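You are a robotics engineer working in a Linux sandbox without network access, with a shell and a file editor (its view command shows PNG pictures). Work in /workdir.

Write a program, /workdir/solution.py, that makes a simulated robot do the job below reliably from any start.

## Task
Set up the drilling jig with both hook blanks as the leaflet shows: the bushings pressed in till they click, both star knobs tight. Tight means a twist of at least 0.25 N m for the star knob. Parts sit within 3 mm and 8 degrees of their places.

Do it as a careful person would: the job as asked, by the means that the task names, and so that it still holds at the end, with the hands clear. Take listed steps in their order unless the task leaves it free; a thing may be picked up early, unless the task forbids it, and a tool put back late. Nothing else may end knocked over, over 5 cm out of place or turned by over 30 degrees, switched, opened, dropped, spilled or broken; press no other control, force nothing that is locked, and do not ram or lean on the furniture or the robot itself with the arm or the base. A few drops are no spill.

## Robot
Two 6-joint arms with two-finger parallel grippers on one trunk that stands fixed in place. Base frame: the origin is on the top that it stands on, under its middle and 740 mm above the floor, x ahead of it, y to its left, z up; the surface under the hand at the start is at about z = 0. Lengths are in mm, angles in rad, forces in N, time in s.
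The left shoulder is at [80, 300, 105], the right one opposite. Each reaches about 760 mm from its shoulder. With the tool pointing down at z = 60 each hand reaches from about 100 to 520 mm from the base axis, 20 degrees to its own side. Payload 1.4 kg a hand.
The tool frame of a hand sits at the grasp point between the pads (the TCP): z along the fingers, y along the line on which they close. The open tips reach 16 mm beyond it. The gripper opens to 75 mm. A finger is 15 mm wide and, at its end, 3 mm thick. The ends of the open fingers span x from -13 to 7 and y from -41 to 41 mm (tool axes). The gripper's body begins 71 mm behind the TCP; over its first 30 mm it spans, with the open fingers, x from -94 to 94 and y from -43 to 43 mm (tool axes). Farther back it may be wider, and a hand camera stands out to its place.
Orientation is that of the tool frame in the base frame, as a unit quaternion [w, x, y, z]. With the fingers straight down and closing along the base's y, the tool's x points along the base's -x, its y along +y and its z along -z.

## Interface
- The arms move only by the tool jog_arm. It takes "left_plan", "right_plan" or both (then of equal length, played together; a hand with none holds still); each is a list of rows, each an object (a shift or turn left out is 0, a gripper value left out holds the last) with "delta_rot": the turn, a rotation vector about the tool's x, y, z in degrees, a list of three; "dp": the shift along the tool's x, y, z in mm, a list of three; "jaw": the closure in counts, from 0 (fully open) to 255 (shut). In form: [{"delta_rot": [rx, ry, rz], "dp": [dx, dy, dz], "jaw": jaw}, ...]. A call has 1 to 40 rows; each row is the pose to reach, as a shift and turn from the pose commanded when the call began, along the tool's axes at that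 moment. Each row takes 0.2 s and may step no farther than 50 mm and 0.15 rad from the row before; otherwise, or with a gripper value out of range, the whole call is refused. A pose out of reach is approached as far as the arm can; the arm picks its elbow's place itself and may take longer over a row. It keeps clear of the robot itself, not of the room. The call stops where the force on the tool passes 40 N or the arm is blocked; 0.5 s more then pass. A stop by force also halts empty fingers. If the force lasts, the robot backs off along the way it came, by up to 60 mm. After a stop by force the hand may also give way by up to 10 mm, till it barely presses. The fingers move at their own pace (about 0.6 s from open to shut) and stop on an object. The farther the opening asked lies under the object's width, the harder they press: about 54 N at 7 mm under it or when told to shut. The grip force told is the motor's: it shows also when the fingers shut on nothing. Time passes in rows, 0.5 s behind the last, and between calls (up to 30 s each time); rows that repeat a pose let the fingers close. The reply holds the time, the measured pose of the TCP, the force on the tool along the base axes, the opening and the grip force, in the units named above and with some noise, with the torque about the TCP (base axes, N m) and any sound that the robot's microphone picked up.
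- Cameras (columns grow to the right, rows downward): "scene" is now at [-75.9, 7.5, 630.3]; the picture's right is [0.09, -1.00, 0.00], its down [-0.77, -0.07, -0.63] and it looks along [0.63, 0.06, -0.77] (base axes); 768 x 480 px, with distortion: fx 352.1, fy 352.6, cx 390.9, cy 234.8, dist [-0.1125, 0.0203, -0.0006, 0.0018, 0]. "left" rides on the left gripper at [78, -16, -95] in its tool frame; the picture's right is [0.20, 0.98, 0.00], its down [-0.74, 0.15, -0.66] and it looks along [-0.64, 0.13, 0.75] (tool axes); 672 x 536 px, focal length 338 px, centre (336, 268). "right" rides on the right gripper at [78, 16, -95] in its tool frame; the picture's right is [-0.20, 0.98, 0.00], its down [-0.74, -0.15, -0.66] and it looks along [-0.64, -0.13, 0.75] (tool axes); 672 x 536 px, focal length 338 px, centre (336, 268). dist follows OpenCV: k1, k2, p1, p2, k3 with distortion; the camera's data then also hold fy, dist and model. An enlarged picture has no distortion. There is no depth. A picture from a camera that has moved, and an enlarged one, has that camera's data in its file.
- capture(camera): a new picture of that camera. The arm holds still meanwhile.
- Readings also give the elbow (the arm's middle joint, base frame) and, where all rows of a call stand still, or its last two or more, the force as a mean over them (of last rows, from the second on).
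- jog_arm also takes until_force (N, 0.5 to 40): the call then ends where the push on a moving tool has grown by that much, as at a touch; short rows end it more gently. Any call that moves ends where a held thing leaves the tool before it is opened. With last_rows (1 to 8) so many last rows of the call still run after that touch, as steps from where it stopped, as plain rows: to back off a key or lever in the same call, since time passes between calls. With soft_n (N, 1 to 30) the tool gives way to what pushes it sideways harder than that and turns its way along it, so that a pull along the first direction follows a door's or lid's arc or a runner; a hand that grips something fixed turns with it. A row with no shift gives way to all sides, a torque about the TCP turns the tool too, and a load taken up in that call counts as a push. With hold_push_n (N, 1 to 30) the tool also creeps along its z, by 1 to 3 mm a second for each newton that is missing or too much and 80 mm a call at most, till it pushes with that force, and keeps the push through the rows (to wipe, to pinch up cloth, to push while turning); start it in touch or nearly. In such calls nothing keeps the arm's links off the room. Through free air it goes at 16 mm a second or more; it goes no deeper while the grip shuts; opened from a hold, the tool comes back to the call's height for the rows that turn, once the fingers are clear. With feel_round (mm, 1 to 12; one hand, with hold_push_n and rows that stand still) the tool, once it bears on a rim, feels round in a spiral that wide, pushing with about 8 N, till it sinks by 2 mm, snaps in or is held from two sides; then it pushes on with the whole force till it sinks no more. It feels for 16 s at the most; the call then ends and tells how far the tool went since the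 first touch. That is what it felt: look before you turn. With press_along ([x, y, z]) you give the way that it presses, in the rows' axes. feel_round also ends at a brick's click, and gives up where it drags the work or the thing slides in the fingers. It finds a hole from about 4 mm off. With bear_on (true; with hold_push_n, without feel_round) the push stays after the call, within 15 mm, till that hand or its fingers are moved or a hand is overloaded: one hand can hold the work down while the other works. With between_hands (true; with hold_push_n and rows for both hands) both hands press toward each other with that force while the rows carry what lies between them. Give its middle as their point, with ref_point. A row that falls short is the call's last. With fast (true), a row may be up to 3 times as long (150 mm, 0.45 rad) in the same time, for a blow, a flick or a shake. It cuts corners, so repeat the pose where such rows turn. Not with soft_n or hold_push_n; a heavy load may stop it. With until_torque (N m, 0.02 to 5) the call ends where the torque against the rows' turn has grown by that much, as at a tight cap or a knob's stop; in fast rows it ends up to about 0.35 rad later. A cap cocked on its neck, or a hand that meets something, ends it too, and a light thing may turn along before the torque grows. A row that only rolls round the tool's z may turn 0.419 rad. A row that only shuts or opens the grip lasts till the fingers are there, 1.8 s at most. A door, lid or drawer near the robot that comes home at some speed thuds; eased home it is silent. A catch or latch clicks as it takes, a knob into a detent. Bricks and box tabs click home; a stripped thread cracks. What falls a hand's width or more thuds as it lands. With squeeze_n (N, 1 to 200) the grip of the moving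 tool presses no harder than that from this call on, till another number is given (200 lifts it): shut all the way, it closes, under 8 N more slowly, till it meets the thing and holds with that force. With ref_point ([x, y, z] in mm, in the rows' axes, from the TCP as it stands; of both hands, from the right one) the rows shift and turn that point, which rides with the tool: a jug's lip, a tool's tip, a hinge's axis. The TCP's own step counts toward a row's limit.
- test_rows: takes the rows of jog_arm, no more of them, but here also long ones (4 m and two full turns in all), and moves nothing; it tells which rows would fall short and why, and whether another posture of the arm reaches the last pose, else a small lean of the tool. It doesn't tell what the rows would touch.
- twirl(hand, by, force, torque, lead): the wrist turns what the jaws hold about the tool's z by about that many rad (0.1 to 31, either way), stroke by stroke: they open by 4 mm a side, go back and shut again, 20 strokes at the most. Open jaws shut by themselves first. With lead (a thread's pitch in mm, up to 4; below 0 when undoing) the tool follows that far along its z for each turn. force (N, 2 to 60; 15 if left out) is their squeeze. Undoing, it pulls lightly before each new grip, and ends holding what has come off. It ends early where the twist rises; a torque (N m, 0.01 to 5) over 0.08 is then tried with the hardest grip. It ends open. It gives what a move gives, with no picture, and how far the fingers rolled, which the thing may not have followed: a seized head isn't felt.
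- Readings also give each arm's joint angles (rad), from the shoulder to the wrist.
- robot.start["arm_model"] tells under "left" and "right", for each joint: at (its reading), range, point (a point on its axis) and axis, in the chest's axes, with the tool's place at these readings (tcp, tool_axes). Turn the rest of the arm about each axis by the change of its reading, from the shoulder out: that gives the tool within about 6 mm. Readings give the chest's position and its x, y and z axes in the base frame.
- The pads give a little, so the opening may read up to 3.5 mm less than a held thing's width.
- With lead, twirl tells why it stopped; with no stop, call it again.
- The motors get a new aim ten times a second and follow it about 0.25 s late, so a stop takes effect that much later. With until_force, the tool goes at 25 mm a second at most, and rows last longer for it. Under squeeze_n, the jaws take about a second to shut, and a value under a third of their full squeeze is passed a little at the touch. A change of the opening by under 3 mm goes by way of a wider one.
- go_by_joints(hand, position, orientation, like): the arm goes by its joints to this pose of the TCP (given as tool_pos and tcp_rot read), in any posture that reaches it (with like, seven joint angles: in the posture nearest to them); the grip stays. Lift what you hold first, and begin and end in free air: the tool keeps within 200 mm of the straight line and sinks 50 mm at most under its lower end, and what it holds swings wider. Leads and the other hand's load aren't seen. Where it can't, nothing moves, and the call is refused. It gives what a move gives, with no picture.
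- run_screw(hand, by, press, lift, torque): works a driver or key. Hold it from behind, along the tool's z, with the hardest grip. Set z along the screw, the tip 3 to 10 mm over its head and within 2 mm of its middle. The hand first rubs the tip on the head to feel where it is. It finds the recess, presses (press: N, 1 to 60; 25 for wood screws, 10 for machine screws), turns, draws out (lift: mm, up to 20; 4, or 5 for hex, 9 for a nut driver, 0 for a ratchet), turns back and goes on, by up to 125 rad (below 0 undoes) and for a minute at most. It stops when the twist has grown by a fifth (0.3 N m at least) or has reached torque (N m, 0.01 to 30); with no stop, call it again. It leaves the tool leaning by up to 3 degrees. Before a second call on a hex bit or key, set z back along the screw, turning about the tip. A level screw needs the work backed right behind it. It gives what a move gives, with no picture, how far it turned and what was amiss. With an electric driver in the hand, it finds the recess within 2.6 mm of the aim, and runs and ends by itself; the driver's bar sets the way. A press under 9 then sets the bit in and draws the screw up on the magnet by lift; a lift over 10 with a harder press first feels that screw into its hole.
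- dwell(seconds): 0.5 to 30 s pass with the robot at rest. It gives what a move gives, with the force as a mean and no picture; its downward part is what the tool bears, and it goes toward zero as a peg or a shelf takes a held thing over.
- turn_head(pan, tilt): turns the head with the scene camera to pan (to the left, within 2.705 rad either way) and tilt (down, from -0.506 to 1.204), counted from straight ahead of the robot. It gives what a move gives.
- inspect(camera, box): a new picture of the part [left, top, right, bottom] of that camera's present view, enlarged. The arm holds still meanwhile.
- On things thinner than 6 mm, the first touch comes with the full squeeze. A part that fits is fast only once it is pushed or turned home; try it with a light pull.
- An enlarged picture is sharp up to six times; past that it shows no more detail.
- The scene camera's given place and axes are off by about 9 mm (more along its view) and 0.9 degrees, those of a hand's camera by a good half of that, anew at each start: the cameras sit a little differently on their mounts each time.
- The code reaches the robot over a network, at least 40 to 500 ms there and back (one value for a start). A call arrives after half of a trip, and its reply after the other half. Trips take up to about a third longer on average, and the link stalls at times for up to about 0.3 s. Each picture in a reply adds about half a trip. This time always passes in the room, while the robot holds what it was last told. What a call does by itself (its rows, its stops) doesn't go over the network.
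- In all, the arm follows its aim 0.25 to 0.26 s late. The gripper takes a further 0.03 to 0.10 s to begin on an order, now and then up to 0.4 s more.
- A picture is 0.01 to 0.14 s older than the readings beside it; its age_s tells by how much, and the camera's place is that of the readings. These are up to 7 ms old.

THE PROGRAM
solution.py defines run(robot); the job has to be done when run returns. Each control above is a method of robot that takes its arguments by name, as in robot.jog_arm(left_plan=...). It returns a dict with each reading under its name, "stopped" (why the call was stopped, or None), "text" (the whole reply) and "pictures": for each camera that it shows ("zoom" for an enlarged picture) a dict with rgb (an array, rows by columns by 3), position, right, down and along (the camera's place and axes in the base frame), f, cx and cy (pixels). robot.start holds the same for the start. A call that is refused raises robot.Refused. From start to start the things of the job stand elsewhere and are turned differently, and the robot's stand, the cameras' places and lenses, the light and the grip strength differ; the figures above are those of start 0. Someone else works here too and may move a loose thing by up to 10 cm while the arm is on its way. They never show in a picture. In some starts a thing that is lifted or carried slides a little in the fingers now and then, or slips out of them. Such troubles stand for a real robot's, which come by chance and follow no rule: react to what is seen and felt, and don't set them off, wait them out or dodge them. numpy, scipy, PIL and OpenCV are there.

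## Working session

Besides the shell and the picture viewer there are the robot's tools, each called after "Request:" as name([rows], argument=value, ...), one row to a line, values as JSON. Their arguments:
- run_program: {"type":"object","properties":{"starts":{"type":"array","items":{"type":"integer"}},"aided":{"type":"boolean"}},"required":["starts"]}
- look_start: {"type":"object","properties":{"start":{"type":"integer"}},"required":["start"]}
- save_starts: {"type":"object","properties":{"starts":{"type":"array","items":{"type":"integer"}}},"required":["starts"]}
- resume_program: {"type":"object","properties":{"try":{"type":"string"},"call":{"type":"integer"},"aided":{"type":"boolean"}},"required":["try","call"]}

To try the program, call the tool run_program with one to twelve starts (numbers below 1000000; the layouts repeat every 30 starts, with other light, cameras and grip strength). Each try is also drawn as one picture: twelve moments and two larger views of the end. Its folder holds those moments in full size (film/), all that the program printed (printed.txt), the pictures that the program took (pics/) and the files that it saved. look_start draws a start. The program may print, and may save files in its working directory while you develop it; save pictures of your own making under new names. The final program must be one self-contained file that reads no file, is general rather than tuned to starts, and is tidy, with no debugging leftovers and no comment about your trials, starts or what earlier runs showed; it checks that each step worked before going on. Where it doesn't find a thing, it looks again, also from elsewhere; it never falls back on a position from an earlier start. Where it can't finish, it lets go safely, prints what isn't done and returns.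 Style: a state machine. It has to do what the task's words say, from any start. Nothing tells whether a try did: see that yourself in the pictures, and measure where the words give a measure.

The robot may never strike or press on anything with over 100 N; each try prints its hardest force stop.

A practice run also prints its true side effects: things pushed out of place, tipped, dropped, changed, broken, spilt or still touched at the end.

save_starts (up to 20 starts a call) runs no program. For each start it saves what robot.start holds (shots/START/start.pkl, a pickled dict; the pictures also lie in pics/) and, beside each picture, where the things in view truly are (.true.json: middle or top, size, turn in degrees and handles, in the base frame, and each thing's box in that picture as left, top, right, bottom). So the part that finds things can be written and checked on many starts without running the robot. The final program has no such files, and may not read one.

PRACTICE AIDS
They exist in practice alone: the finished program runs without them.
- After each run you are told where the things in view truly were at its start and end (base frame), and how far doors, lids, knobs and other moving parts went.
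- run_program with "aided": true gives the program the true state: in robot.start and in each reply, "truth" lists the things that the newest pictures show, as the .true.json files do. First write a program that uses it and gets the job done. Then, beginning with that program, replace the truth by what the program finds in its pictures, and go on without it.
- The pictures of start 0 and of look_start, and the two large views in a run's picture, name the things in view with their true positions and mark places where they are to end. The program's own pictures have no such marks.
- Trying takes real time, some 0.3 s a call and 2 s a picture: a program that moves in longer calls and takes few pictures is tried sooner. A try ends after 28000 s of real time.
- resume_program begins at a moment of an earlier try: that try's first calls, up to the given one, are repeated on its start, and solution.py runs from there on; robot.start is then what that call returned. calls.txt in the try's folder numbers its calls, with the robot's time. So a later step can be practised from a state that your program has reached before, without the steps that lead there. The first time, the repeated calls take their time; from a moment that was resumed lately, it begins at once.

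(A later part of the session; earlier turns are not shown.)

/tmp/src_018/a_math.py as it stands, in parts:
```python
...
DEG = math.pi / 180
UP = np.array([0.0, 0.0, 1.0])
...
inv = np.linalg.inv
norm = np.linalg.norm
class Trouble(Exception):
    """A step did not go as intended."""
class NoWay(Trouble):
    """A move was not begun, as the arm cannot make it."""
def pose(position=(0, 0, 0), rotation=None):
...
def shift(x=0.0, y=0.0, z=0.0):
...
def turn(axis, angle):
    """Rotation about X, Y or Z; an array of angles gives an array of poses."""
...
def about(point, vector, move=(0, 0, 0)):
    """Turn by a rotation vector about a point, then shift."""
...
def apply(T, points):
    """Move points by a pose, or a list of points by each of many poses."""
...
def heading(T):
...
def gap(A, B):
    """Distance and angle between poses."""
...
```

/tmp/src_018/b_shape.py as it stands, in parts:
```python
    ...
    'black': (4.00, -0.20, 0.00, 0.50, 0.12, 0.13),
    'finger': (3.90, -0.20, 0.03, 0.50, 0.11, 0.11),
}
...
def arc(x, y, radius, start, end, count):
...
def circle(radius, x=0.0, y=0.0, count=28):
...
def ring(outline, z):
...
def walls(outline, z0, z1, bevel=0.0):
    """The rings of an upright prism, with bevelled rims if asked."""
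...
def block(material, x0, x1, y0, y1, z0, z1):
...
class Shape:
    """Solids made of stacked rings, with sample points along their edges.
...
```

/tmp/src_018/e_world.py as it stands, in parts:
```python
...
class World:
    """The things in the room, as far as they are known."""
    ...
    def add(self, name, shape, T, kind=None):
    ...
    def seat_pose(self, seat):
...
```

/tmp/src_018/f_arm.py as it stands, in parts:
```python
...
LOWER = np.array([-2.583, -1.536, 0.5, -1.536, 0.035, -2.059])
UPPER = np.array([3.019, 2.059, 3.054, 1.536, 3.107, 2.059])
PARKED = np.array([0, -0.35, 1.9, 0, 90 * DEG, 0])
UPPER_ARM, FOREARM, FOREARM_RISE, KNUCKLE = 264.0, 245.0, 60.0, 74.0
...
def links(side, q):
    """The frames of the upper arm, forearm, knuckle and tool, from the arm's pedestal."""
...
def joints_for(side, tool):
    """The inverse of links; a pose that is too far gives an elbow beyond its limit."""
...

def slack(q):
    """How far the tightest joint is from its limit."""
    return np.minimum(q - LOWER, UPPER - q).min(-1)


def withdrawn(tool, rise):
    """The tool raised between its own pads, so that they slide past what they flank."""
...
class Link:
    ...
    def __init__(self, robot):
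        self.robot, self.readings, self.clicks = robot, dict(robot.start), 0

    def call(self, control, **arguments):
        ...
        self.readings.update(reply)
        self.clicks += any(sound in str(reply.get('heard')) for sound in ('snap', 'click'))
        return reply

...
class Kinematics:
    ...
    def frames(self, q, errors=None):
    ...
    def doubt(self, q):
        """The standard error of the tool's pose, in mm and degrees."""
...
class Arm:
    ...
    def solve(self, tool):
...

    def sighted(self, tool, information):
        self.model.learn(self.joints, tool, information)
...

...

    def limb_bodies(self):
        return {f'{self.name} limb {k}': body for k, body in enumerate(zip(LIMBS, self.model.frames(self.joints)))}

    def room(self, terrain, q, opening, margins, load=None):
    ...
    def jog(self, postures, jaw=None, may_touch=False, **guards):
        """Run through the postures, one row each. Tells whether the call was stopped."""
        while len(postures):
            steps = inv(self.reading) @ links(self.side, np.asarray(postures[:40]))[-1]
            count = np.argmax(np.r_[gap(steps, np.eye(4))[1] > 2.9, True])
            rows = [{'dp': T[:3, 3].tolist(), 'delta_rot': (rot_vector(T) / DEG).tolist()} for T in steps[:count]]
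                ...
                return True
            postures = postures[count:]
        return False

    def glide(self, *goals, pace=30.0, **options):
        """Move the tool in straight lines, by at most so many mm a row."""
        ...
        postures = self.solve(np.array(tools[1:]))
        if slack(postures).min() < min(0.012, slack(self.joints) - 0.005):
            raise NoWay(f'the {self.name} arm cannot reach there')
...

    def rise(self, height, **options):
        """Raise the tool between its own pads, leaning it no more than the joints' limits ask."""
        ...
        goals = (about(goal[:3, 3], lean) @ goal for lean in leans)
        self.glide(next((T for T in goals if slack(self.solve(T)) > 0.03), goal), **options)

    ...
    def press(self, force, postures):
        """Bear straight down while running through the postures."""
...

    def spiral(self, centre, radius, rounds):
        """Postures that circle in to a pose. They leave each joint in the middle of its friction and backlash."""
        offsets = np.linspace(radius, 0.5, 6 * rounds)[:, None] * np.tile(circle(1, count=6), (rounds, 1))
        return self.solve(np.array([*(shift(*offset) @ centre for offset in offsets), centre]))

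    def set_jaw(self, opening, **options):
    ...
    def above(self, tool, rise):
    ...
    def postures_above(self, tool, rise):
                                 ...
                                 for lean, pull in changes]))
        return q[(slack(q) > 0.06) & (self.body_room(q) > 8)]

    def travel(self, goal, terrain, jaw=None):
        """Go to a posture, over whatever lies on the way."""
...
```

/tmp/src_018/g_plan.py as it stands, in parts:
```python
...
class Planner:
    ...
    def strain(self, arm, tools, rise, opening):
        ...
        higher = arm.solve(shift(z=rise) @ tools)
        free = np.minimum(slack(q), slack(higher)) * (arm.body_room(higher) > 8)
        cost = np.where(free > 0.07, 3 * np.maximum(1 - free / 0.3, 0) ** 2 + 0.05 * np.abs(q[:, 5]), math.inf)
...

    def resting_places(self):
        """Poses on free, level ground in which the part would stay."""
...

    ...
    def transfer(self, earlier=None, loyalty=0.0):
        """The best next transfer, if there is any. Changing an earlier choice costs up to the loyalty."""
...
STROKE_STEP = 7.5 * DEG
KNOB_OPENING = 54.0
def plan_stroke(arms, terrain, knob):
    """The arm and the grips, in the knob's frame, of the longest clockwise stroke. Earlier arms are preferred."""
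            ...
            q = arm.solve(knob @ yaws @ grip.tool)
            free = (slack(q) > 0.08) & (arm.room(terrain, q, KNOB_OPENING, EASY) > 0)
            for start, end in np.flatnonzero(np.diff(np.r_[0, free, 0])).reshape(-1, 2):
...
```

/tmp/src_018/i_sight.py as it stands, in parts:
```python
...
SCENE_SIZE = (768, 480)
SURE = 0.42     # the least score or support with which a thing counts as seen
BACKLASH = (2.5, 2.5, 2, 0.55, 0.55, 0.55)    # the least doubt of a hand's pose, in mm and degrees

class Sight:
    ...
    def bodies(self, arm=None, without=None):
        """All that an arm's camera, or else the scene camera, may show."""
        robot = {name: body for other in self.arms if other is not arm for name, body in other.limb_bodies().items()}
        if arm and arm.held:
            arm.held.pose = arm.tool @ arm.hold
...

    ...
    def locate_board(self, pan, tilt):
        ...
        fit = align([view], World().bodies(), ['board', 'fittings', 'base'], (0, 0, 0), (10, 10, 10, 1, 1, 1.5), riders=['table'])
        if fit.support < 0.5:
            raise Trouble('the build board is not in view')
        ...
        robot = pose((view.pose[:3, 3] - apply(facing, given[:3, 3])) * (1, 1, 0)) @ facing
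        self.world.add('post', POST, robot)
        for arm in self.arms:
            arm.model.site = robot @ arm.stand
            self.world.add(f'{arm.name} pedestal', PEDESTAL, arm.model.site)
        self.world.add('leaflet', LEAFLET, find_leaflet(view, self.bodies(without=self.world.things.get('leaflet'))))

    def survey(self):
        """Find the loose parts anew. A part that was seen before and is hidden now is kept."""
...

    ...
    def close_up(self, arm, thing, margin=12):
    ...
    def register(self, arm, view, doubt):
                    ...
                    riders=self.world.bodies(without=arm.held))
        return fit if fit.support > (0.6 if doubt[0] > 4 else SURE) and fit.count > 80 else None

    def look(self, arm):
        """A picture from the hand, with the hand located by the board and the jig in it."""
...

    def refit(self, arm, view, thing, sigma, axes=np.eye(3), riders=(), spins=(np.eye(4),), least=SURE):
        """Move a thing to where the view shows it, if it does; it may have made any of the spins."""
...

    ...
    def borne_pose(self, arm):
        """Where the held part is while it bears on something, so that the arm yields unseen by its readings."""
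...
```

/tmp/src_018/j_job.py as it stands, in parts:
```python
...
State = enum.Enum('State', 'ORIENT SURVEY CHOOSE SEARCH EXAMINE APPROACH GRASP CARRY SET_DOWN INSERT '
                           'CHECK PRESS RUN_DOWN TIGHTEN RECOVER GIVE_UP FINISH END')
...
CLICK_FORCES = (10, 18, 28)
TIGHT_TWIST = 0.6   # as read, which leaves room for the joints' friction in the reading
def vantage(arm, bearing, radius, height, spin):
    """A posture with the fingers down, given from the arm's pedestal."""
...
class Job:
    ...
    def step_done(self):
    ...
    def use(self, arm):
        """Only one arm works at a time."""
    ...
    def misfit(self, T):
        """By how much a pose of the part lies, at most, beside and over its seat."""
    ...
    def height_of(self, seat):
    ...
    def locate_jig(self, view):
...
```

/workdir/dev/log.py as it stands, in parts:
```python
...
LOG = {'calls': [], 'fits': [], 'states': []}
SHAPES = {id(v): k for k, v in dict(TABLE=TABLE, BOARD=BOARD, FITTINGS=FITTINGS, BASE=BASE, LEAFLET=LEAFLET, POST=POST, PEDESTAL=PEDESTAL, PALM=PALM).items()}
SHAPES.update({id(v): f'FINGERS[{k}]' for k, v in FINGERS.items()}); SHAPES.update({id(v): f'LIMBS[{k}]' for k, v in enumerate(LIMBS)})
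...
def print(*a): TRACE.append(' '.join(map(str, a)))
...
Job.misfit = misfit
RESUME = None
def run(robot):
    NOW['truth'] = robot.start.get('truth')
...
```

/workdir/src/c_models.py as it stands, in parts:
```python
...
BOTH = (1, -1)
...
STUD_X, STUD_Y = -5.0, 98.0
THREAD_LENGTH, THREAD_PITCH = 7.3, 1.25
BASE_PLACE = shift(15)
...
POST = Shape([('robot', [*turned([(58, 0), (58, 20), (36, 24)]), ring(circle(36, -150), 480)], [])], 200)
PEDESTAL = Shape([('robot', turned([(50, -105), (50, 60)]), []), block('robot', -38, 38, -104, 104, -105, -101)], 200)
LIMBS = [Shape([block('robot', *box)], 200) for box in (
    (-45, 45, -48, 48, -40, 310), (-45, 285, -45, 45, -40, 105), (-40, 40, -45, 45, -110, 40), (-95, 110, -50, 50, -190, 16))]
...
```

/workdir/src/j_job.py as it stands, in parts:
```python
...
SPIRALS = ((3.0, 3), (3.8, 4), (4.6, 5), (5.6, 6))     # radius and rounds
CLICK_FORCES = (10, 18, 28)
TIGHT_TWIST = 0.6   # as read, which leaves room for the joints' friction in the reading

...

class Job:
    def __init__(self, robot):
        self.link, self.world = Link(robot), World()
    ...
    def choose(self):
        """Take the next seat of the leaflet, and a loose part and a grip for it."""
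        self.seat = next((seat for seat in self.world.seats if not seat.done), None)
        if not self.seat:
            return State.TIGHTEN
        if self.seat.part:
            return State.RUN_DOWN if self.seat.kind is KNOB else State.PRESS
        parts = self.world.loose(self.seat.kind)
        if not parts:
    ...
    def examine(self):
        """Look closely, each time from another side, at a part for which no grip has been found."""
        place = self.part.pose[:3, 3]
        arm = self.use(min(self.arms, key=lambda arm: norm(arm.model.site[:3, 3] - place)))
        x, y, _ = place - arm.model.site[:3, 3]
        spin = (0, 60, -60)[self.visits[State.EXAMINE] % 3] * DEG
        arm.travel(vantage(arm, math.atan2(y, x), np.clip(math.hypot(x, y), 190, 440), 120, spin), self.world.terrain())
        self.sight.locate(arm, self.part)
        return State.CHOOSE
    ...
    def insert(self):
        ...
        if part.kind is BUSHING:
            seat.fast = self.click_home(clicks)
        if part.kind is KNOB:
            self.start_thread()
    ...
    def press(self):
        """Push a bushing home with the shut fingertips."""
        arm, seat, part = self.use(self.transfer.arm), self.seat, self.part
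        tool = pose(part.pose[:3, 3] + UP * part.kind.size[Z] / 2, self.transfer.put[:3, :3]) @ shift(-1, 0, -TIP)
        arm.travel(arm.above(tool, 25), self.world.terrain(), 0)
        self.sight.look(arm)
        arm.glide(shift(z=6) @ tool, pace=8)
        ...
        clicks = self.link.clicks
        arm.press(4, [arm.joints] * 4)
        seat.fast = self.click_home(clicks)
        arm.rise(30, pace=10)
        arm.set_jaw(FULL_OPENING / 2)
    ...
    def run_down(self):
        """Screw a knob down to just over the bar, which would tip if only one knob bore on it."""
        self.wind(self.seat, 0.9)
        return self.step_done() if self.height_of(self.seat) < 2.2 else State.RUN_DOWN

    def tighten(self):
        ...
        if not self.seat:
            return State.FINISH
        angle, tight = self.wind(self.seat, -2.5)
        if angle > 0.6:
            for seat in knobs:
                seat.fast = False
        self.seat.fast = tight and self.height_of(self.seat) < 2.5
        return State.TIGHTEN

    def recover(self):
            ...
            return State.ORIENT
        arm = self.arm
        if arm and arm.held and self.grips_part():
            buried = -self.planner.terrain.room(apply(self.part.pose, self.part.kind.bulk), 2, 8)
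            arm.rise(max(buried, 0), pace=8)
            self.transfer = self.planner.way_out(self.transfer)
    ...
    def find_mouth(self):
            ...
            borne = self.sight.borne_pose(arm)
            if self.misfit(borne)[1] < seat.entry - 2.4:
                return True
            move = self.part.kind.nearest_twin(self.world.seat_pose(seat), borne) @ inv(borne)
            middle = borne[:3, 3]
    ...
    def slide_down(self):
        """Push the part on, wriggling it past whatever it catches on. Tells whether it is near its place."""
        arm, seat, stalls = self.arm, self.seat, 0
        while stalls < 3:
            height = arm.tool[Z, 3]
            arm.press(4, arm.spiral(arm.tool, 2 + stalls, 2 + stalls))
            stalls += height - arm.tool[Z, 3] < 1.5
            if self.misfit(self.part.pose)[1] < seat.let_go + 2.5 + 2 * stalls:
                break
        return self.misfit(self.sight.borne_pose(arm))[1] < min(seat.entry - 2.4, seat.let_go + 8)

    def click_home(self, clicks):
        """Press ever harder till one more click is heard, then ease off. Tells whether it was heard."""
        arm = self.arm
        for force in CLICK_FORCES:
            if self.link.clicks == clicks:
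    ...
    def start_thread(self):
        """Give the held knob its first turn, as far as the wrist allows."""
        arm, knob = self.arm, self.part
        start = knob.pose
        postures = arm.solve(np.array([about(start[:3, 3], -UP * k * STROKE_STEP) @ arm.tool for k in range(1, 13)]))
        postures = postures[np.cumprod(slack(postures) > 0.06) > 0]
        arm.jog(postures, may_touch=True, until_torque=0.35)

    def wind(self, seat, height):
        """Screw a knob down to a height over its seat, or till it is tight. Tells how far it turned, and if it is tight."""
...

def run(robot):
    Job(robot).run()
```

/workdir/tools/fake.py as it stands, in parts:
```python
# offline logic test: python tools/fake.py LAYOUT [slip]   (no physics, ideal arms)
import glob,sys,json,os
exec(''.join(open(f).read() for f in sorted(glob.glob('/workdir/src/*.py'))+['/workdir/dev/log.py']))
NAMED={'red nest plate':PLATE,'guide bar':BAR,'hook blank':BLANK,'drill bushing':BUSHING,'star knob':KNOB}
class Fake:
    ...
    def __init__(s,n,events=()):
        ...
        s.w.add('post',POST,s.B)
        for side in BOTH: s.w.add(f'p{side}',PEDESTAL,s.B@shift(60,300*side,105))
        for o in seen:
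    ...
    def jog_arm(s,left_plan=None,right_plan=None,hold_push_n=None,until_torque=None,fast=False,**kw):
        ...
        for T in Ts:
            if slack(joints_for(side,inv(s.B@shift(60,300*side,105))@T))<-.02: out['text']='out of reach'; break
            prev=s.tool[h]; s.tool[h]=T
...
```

View /tmp/m.png

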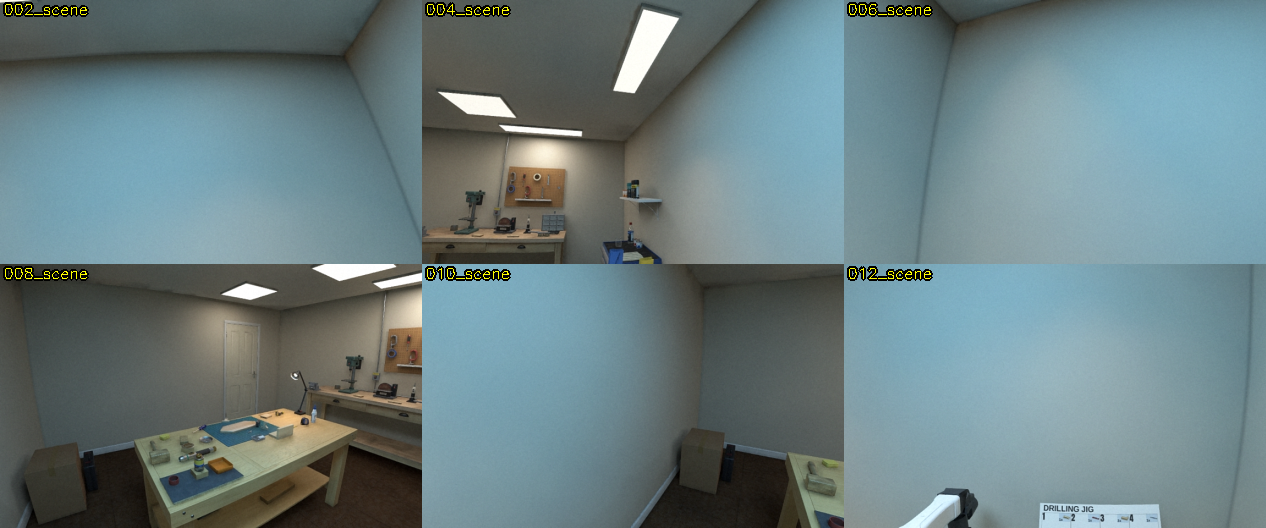

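```bash
cd /workdir; python - <<'E'
exec(open('tools/sub.py').read())
sub('src/b_shape.py',("    'finger': (3.90","    'foot': (4.45, -0.22, 0.06, 0.45, 0.10, 0.10),\n    'finger': (3.90"))
sub('src/c_models.py',
("PEDESTAL = Shape([('robot', turned([(50, -105), (50, 60)]), []), block('robot', -38, 38, -104, 104, -105, -101)], 200)\n",
"""PEDESTAL = Shape([('robot', turned([(37, -105), (37, -70), (48, -60), (48, 60)]), [])], 200)
FOOT_CORNERS = ((27, 92, 0), (-27, 92, 90), (-27, -92, 180), (27, -92, 270))
FOOT = Shape([('foot', walls(np.vstack([arc(x, y, 8, a, a + 90, 4) for x, y, a in FOOT_CORNERS]), -105, -104.6), [])], 2.5)
"""))
sub('src/f_arm.py',
("PARKED = np.array([0, -0.35, 1.9, 0, 90 * DEG, 0])","PARKED = np.array([0, -0.45, 1.2, 0, 90 * DEG, 0])"),
('''def slack(q):
    """How far the tightest joint is from its limit."""
    return np.minimum(q - LOWER, UPPER - q).min(-1)


''',''),
("self.robot, self.readings, self.clicks = robot, dict(robot.start), 0","self.robot, self.readings = robot, dict(robot.start)\n        self.clicks = self.pops = 0"),
("""        self.clicks += any(sound in str(reply.get('heard')) for sound in ('snap', 'click'))
""","""        heard = str(reply.get('heard'))
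        self.clicks += 'snap' in heard or 'click' in heard
        self.pops += 'pop' in heard
"""),
('''    def sighted(self, tool, information):''','''    def slack(self, q):
        """How far the tightest joint is from its limit, both as it is read and as it truly stands."""
        offsets = self.model.errors[5:]
        return np.minimum(q + np.minimum(offsets, 0) - LOWER, UPPER - q - np.maximum(offsets, 0)).min(-1)

    def sighted(self, tool, information):'''),
('''    def limb_bodies(self):
        return {f'{self.name} limb {k}': body for k, body in enumerate(zip(LIMBS, self.model.frames(self.joints)))}
''','''    def limb_bodies(self, count=len(LIMBS)):
        return {f'{self.name} limb {k}': body for k, body in enumerate(zip(LIMBS[:count], self.model.frames(self.joints)))}
'''),
('''        while len(postures):
            steps = inv(self.reading) @ links(self.side, np.asarray(postures[:40]))[-1]
''','''        origin, targets = self.reading, links(self.side, np.reshape(postures, (-1, 6)))[-1]
        while len(targets):
            steps = inv(origin) @ targets[:40]
'''),
("            postures = postures[count:]\n","            origin, targets = targets[count - 1], targets[count:]\n"),
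("if slack(postures).min() < min(0.012, slack(self.joints) - 0.005):","if self.slack(postures).min() < min(0.012, self.slack(self.joints) - 0.005):"),
("if slack(self.solve(T)) > 0.03), goal)","if self.slack(self.solve(T)) > 0.03), goal)"),
("return q[(slack(q) > 0.06)","return q[(self.slack(q) > 0.06)"),
('''    def spiral(self, centre, radius, rounds):
        """Postures that circle in to a pose. They leave each joint in the middle of its friction and backlash."""
        offsets = np.linspace(radius, 0.5, 6 * rounds)[:, None] * np.tile(circle(1, count=6), (rounds, 1))
        return self.solve(np.array([*(shift(*offset) @ centre for offset in offsets), centre]))
''','''    def spiral(self, centre, radius, rounds, swing=0.0):
        """Postures that circle in to a pose, swinging to and fro about the upright if asked.

        They leave each joint in the middle of its friction and backlash.
        """
        radii = np.linspace(radius, 0.5, 6 * rounds)
        offsets = radii[:, None] * np.tile(ring(circle(1, count=6), 0), (rounds, 1))
        swings = swing * radii / radius * np.sin(np.arange(len(radii)) * 90 * DEG)
        tools = [about(centre[:3, 3], UP * angle, offset) @ centre for angle, offset in zip(swings, offsets)]
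        return self.solve(np.array([*tools, centre]))
'''))
sub('src/g_plan.py',
("np.minimum(slack(q), slack(higher))","np.minimum(arm.slack(q), arm.slack(higher))"),
("free = (slack(q) > 0.08)","free = (arm.slack(q) > 0.08)"),
('''    def resting_places(self):''','''    def pointing(self, point, distance, opening, leans):
        """The arm and the pose of its tool that best point the fingers at a point from a distance."""
        leaned = turn(Y, math.pi + np.array(leans) * DEG) @ shift(z=-distance)
        tools = (pose(point) @ turn(Z, LEANS[::2])[:, None] @ leaned).reshape(-1, 4, 4)
        costs = np.array([self.strain(arm, tools, 25, opening) for arm in self.arms]) + 20 * (1 + tools[:, 2, 2])
        if not np.isfinite(costs).any():
            raise NoWay(f'no hand can get over the {self.kind.name}')
        arm, best = np.unravel_index(costs.argmin(), costs.shape)
        return self.arms[arm], tools[best]

    def resting_places(self):'''))
sub('src/i_sight.py',
("SURE = 0.42     # the least score or support with which a thing counts as seen\n",
 "SURE = 0.45     # the least score with which a find counts as a part\nSEEN = 0.5      # the least support with which a fit counts\n"),
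("        robot = {name: body for other in self.arms if other is not arm for name, body in other.limb_bodies().items()}\n",
 "        robot = {name: body for each in self.arms for name, body in each.limb_bodies(2 if each is arm else 4).items()}\n"),
("""        self.world.add('post', POST, robot)
        for arm in self.arms:
            arm.model.site = robot @ arm.stand
            self.world.add(f'{arm.name} pedestal', PEDESTAL, arm.model.site)
""","""        self.place_robot(robot)
        bodies, feet = self.bodies(), [f'{arm.name} foot' for arm in self.arms]
        fit = align([view], bodies, feet, robot[:3, 3], (8, 8, 0.01, 0.01, 0.01, 0.8), riders=set(bodies) - set(World().things))
        if fit.support > SEEN:
            self.place_robot(fit.move @ robot)
"""),
('''    def survey(self):''','''    def place_robot(self, T):
        self.world.add('post', POST, T)
        for arm in self.arms:
            arm.model.site = T @ arm.stand
            self.world.add(f'{arm.name} pedestal', PEDESTAL, arm.model.site)
            self.world.add(f'{arm.name} foot', FOOT, arm.model.site)

    def survey(self):'''),
("fit.support > (0.6 if doubt[0] > 4 else SURE)","fit.support > (0.62 if doubt[0] > 4 else SEEN)"),
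("least=SURE):","least=SEEN):"),
("if fit.support < 0.5:","if fit.support < SEEN:"))
sub('src/j_job.py',
("CLICK_FORCES = (10, 18, 28)\nTIGHT_TWIST = 0.6 ","TIGHT_TWIST = 0.55"),
("""        self.seat = next((seat for seat in self.world.seats if not seat.done), None)
        if not self.seat:
            return State.TIGHTEN
        if self.seat.part:
            return State.RUN_DOWN if self.seat.kind is KNOB else State.PRESS
""","""        if self.link.pops:
            self.link.pops = 0
            for seat in self.world.seats:
                if seat.kind is BUSHING:
                    seat.done = seat.fast = False
        self.seat = next((seat for seat in self.world.seats if not seat.done), None)
        if not self.seat:
            return State.TIGHTEN
        if self.seat.part:
            return State.RUN_DOWN if self.seat.kind is KNOB else State.PRESS
"""),
('''        """Take the next seat of the leaflet, and a loose part and a grip for it."""''',
 '''        """Take the next seat of the leaflet, and a loose part and a grip for it.

        A pop is the sound of a bushing that leaves its catch, so the bushings then come up again.
        """'''),
("""        place = self.part.pose[:3, 3]
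        arm = self.use(min(self.arms, key=lambda arm: norm(arm.model.site[:3, 3] - place)))
        x, y, _ = place - arm.model.site[:3, 3]
        spin = (0, 60, -60)[self.visits[State.EXAMINE] % 3] * DEG
        arm.travel(vantage(arm, math.atan2(y, x), np.clip(math.hypot(x, y), 190, 440), 120, spin), self.world.terrain())
""","""        arm, tool = self.planner.pointing(self.part.pose[:3, 3], 110, FULL_OPENING, range(-45, 46, 15))
        arm.mishaps.append(tool)
        self.use(arm).travel(arm.solve(tool), self.world.terrain(), FULL_OPENING)
"""),
("            seat.fast = self.click_home(clicks)\n        if part.kind is KNOB:","            seat.fast = self.click_home(clicks, (10,))\n        if part.kind is KNOB:"),
("""        arm, seat, part = self.use(self.transfer.arm), self.seat, self.part
        tool = pose(part.pose[:3, 3] + UP * part.kind.size[Z] / 2, self.transfer.put[:3, :3]) @ shift(-1, 0, -TIP)
        arm.travel(arm.above(tool, 25), self.world.terrain(), 0)
""","""        seat, part = self.seat, self.seat.part
        self.part, self.planner = part, Planner(self.world, self.arms, part, seat)
        arm, tool = self.planner.pointing(part.pose[:3, 3] + UP * part.kind.size[Z] / 2, TIP, 0, range(-24, 25, 8))
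        tool = tool @ shift(-1)
        self.use(arm).travel(arm.above(tool, 25), self.world.terrain(), 0)
"""),
("""        arm.press(4, [arm.joints] * 4)
        seat.fast = self.click_home(clicks)
""","""        seat.fast = self.click_home(clicks, (4, 10, 18, 28))
"""),
("""        self.wind(self.seat, 0.9)
        return self.step_done() if self.height_of(self.seat) < 2.2 else State.RUN_DOWN
""","""        self.wind(self.seat, self.height_of(self.seat) - 0.9)
        return self.step_done() if self.height_of(self.seat) < 3.5 else State.RUN_DOWN
"""),
("""            return State.FINISH
        angle, tight = self.wind(self.seat, -2.5)
""","""            return State.FINISH
        angle, tight = self.wind(self.seat, max(self.height_of(self.seat), 0) + 2.5, home=True)
"""),
("""        self.seat.fast = tight and self.height_of(self.seat) < 2.5
        return State.TIGHTEN
""","""        self.seat.fast = tight and self.height_of(self.seat) < 2.5
        return State.CHOOSE
"""),
("""            if self.misfit(borne)[1] < seat.entry - 2.4:
                return True
""","""            aside, above = self.misfit(borne)
            if aside > ASTRAY or above < seat.entry - 2.4:
                return aside <= ASTRAY
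"""),
("TIGHT_TWIST = 0.55","ASTRAY = 7.0        # a part this far beside its seat is aimed anew\nTIGHT_TWIST = 0.55"),
("""        arm, seat, stalls = self.arm, self.seat, 0
        while stalls < 3:
            height = arm.tool[Z, 3]
            arm.press(4, arm.spiral(arm.tool, 2 + stalls, 2 + stalls))
            stalls += height - arm.tool[Z, 3] < 1.5
""","""        arm, seat, stalls, stalled = self.arm, self.seat, 0, False
        while stalls < 3:
            height, swing = arm.tool[Z, 3], (2 + stalls) * DEG if seat.kind.long else 0
            arm.press(1.5 if stalled else 4, arm.spiral(arm.tool, 2 + 1.5 * stalls, 2 + stalls, swing))
            stalled = height - arm.tool[Z, 3] < 1.5
            stalls += stalled
"""),
("""        return self.misfit(self.sight.borne_pose(arm))[1] < min(seat.entry - 2.4, seat.let_go + 8)
""","""        aside, above = self.misfit(self.sight.borne_pose(arm))
        return aside < ASTRAY and above < min(seat.entry - 2.4, seat.let_go + 8)
"""),
("def click_home(self, clicks):","def click_home(self, clicks, forces):"),
("for force in CLICK_FORCES:","for force in forces:"),
("""        arm, knob = self.arm, self.part
        start = knob.pose
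        postures = arm.solve(np.array([about(start[:3, 3], -UP * k * STROKE_STEP) @ arm.tool for k in range(1, 13)]))
        postures = postures[np.cumprod(slack(postures) > 0.06) > 0]
        arm.jog(postures, may_touch=True, until_torque=0.35)
""","""        arm = self.arm
        postures = arm.solve(screwed(self.part.pose, np.arange(1, 13) * STROKE_STEP) @ arm.tool)
        arm.jog(postures[np.cumprod(arm.slack(postures) > 0.06) > 0], may_touch=True, until_torque=0.35)
"""))
s=open('src/j_job.py').read()
a=s.index("    def wind(self"); b=s.index("def run(robot)")
s=s[:a]+'''    def wind(self, seat, depth, home=False):
        """Screw a knob down by a depth, or till it resists. Tells how far it turned, and if it was turned home."""
        knob, terrain = seat.part, self.world.terrain(without=seat.part)
        arm, stroke = plan_stroke(sorted(self.arms, key=lambda arm: arm is not self.arm), terrain, knob.pose)
        self.use(arm).travel(arm.above(knob.pose @ stroke[0], 35), self.world.terrain(), KNOB_OPENING)
        self.locate_jig(self.sight.look(arm))
        knob.pose = pose((*self.world.seat_pose(seat)[:2, 3], knob.pose[Z, 3]), knob.pose[:3, :3])
        arm.glide(knob.pose @ stroke[0], pace=8)
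        step = STROKE_STEP / 2 if home else STROKE_STEP
        wanted, turned, ended = depth / LEAD, 0.0, False
        for _ in range(40):
            arm.set_jaw(0)
            if not 30 < arm.width < 44:
                raise Trouble(f'the fingers shut to {arm.width:.1f} mm on the {seat.name}')
            angles = np.arange(0, min((len(stroke) - 2) * STROKE_STEP, wanted - turned) + step, step)
            tools = screwed(knob.pose, angles) @ arm.tool
            if arm.jog(arm.solve(tools[1:]), may_touch=True, until_torque=0.4):
                ended = not home or self.strain_knob(knob)
            angle = angles[np.argmin(gap(tools, arm.tool)[1])]
            knob.pose, turned = shift(z=-LEAD * angle) @ knob.pose, turned + angle
            arm.set_jaw(KNOB_OPENING, may_touch=True)
            if ended or turned > wanted - step:
                break
            arm.jog(arm.solve(knob.pose @ stroke[:round(angle / STROKE_STEP) + 1:2])[::-1], fast=True)
        arm.rise(35, pace=12)
        self.sight.look(arm)
        if not self.sight.refit(arm, self.sight.close_up(arm, knob), knob, (0.7, 0.7, 2, 0.1, 0.1, 8), spins=KNOB.spins):
            raise Trouble(f'the {seat.name} is not seen on its stud')
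        return turned, ended

    def strain_knob(self, knob):
        """Turn on by small steps, reading the twist at rest. Tells whether it has become tight."""
        arm = self.arm
        for _ in range(10):
            posture = arm.solve(screwed(knob.pose, 0.03) @ arm.tool)
            if arm.twist > TIGHT_TWIST or arm.slack(posture) < 0.02:
                break
            arm.jog([posture], may_touch=True)
        return arm.twist > TIGHT_TWIST


'''+s[b:]
s=s.replace('''class Job:
''','''def screwed(knob, angle):
    """The displacement of a knob that is turned down its stud by an angle, or by each of many."""
    spin = turn(Z, -angle)
    spin[..., Z, 3] = -LEAD * angle
    return pose(knob[:3, 3]) @ spin @ pose(-knob[:3, 3])


class Job:
''')
open('src/j_job.py','w').write(s)
sub('src/c_models.py',("THREAD_LENGTH, THREAD_PITCH = 7.3, 1.25","THREAD_LENGTH, LEAD = 7.3, 1.25 / (2 * math.pi)     # the lead is in mm for each rad"))
sub('dev/log.py',("PEDESTAL=PEDESTAL,","PEDESTAL=PEDESTAL, FOOT=FOOT,"),
("RESUME = None\n","""_wind = Job.wind
def wind(self, seat, depth, **kw):
    z = seat.part.pose[2, 3]; out = _wind(self, seat, depth, **kw); print(' knob', seat.name, round(out[0], 2), out[1], 'counted', round(z - LEAD * out[0], 2), 'seen', seat.part.pose[:3, 3]); return out
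Job.wind = wind
RESUME = None
"""))
sub('tools/fake.py',("if slack(joints_for(side,inv(s.B@shift(60,300*side,105))@T))<-.02:","q=joints_for(side,inv(s.B@shift(60,300*side,105))@T)\n            if np.minimum(q-LOWER,UPPER-q).min()<-.02:"),
("for side in BOTH: s.w.add(f'p{side}',PEDESTAL,s.B@shift(60,300*side,105))","for side in BOTH: s.w.add(f'p{side}',PEDESTAL,s.B@shift(60,300*side,105)); s.w.add(f'f{side}',FOOT,s.B@shift(60,300*side,105))"))
E
grep -n "slack(" src/*.py | grep -v "\.slack(\|def slack"
cat > /tmp/a.py <<'E'
exec(open('/workdir/tools/dev.py').read())
ims=[]
for run in sorted(glob.glob('runs/018_*')):
    L=load(run); k=[k for k,f in enumerate(L['fits']) if f['names']==['leaflet']][0]
    views,bodies,*_=fit_args(L,k); v=views[0]; bodies.pop('leaflet')
    for s in('left','right'): bodies[s+' foot']=(FOOT,bodies[s+' pedestal'][1])
    feet=['left foot','right foot']; p=bodies['post'][1][:3,3]
    fit=align([v],bodies,feet,p,(8,8,.01,.01,.01,.8),riders=set(bodies)-set(World().things))
    moved={n:(s,T if n in World().things else fit.move@T) for n,(s,T) in bodies.items()}
    d=Drawing(v,moved); t=tones(v.rgb)-d.colour_cast(); m=cv2.erode(d.mask(feet).astype(np.uint8),np.ones((3,3)))>0
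    n=int(run.split('start')[1]); b=[o for o in truth(n) if 'board' in o['name']][0]['centre']
    print(run,round(fit.support,2),fit.count,apply(fit.move,p)-p,'true',-np.array(b[:2]),'now',apply(fit.move,p)[:2],round(heading(fit.move@bodies['post'][1])/DEG,2),np.median(t[m],0))
    ims.append(overlay(v,moved,feet+['post'],sc=1.7)[500:])
grid(ims[:4],1,'/tmp/m.png')
E
python /tmp/a.py
```

```text
runs/018_start0 1.0 78 [16.25 -3.01  0.  ] true [-308.  -48.] now [-307.93  -47.51] -0.09 [ 4.4  -0.18  0.01]
runs/018_start13 1.0 81 [-2.   -4.53  0.  ] true [-308.    2.] now [-308.19    1.89] 0.04 [ 4.37 -0.19  0.02]
runs/018_start14 1.0 72 [-11.3   -6.56   0.  ] true [-258.  102.] now [-256.38  103.13] -0.25 [ 4.42 -0.17  0.01]
runs/018_start16 1.0 79 [6.8  0.02 0.  ] true [-358.   52.] now [-358.29   51.84] 0.04 [ 4.38 -0.19  0.02]
runs/018_start2 1.0 85 [-6.52 11.29  0.  ] true [-258.  102.] now [-256.9   102.98] -0.2 [ 4.44 -0.18  0.01]
runs/018_start4 1.0 77 [-7.71 -4.68  0.  ] true [-358.  -48.] now [-358.02  -48.08] 0.03 [ 4.37 -0.21  0.02]
runs/018_start8 1.0 69 [1.93 1.74 0.  ] true [-358.  -48.] now [-358.05  -47.42] -0.06 [ 4.35 -0.19  0.02]
runs/018_start9 1.0 66 [-11.29  -2.68   0.  ] true [-358.    2.] now [-357.88    1.47] 0.11 [ 4.41 -0.19  0.01]
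```

View /tmp/m.png

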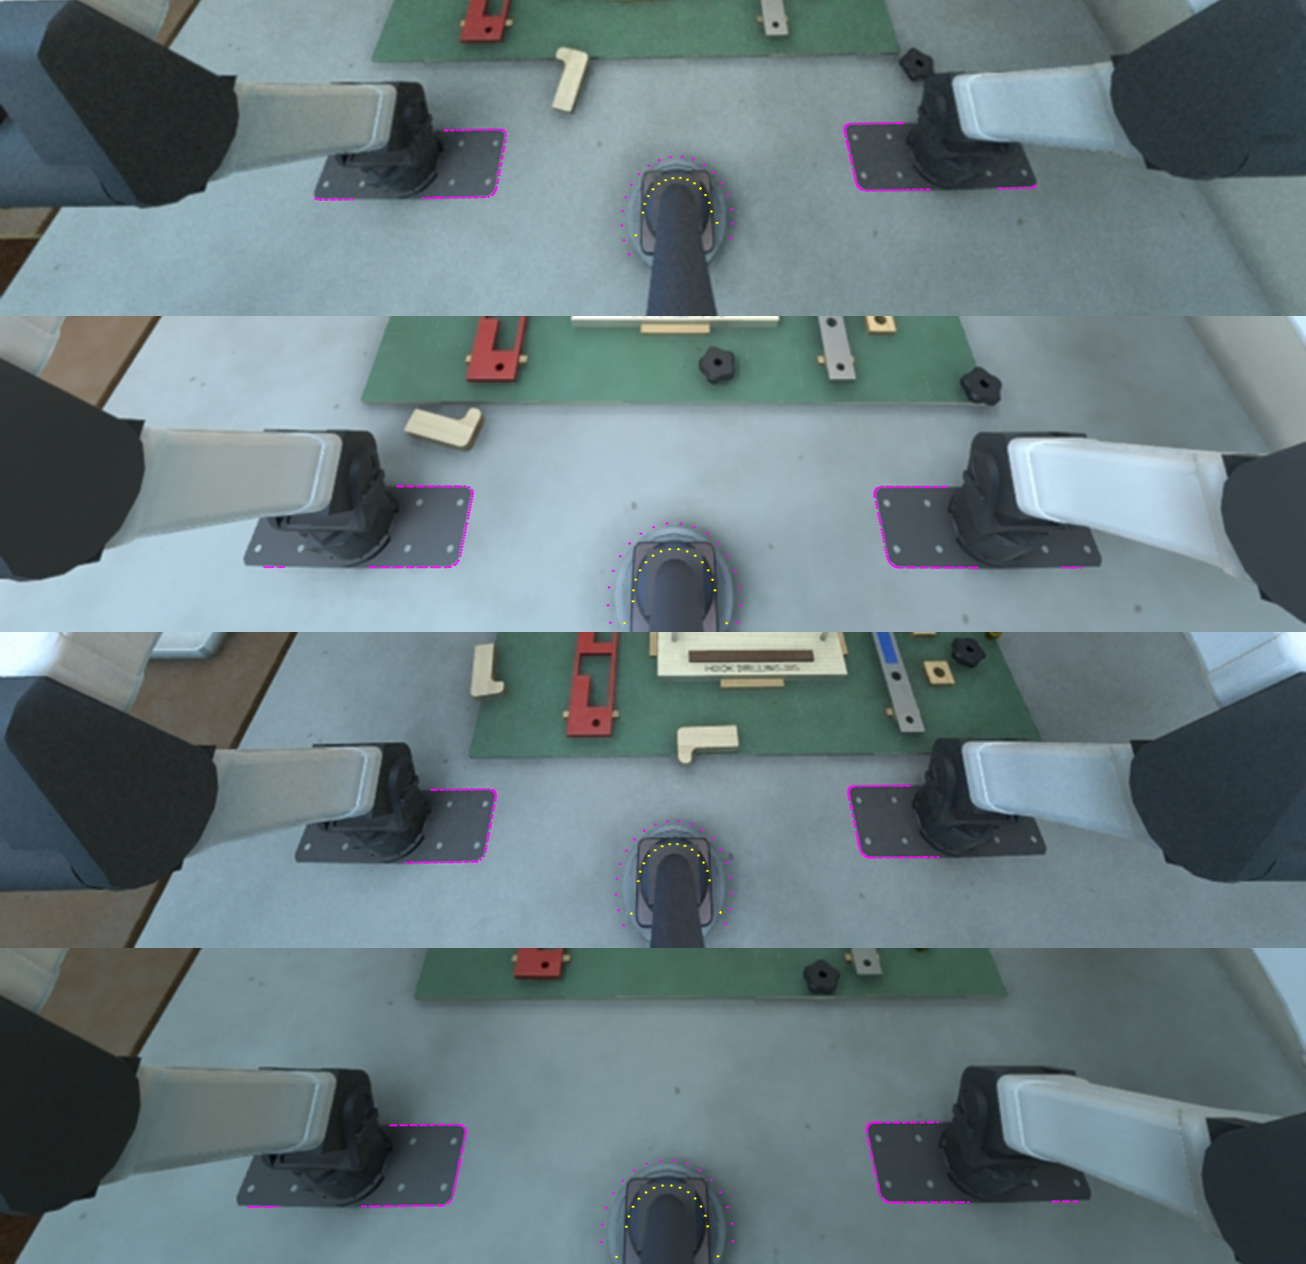

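```bash
cd /workdir && wc -l src/*.py && ls
```

```text
   105 src/a_math.py
   122 src/b_shape.py
   249 src/c_models.py
   270 src/d_vision.py
    77 src/e_world.py
   319 src/f_arm.py
   146 src/g_plan.py
   168 src/h_find.py
   178 src/i_sight.py
   449 src/j_job.py
  2083 total
dev
exp
pics
runs
shots
solution.py
src
src_old
start0
tools
view
```

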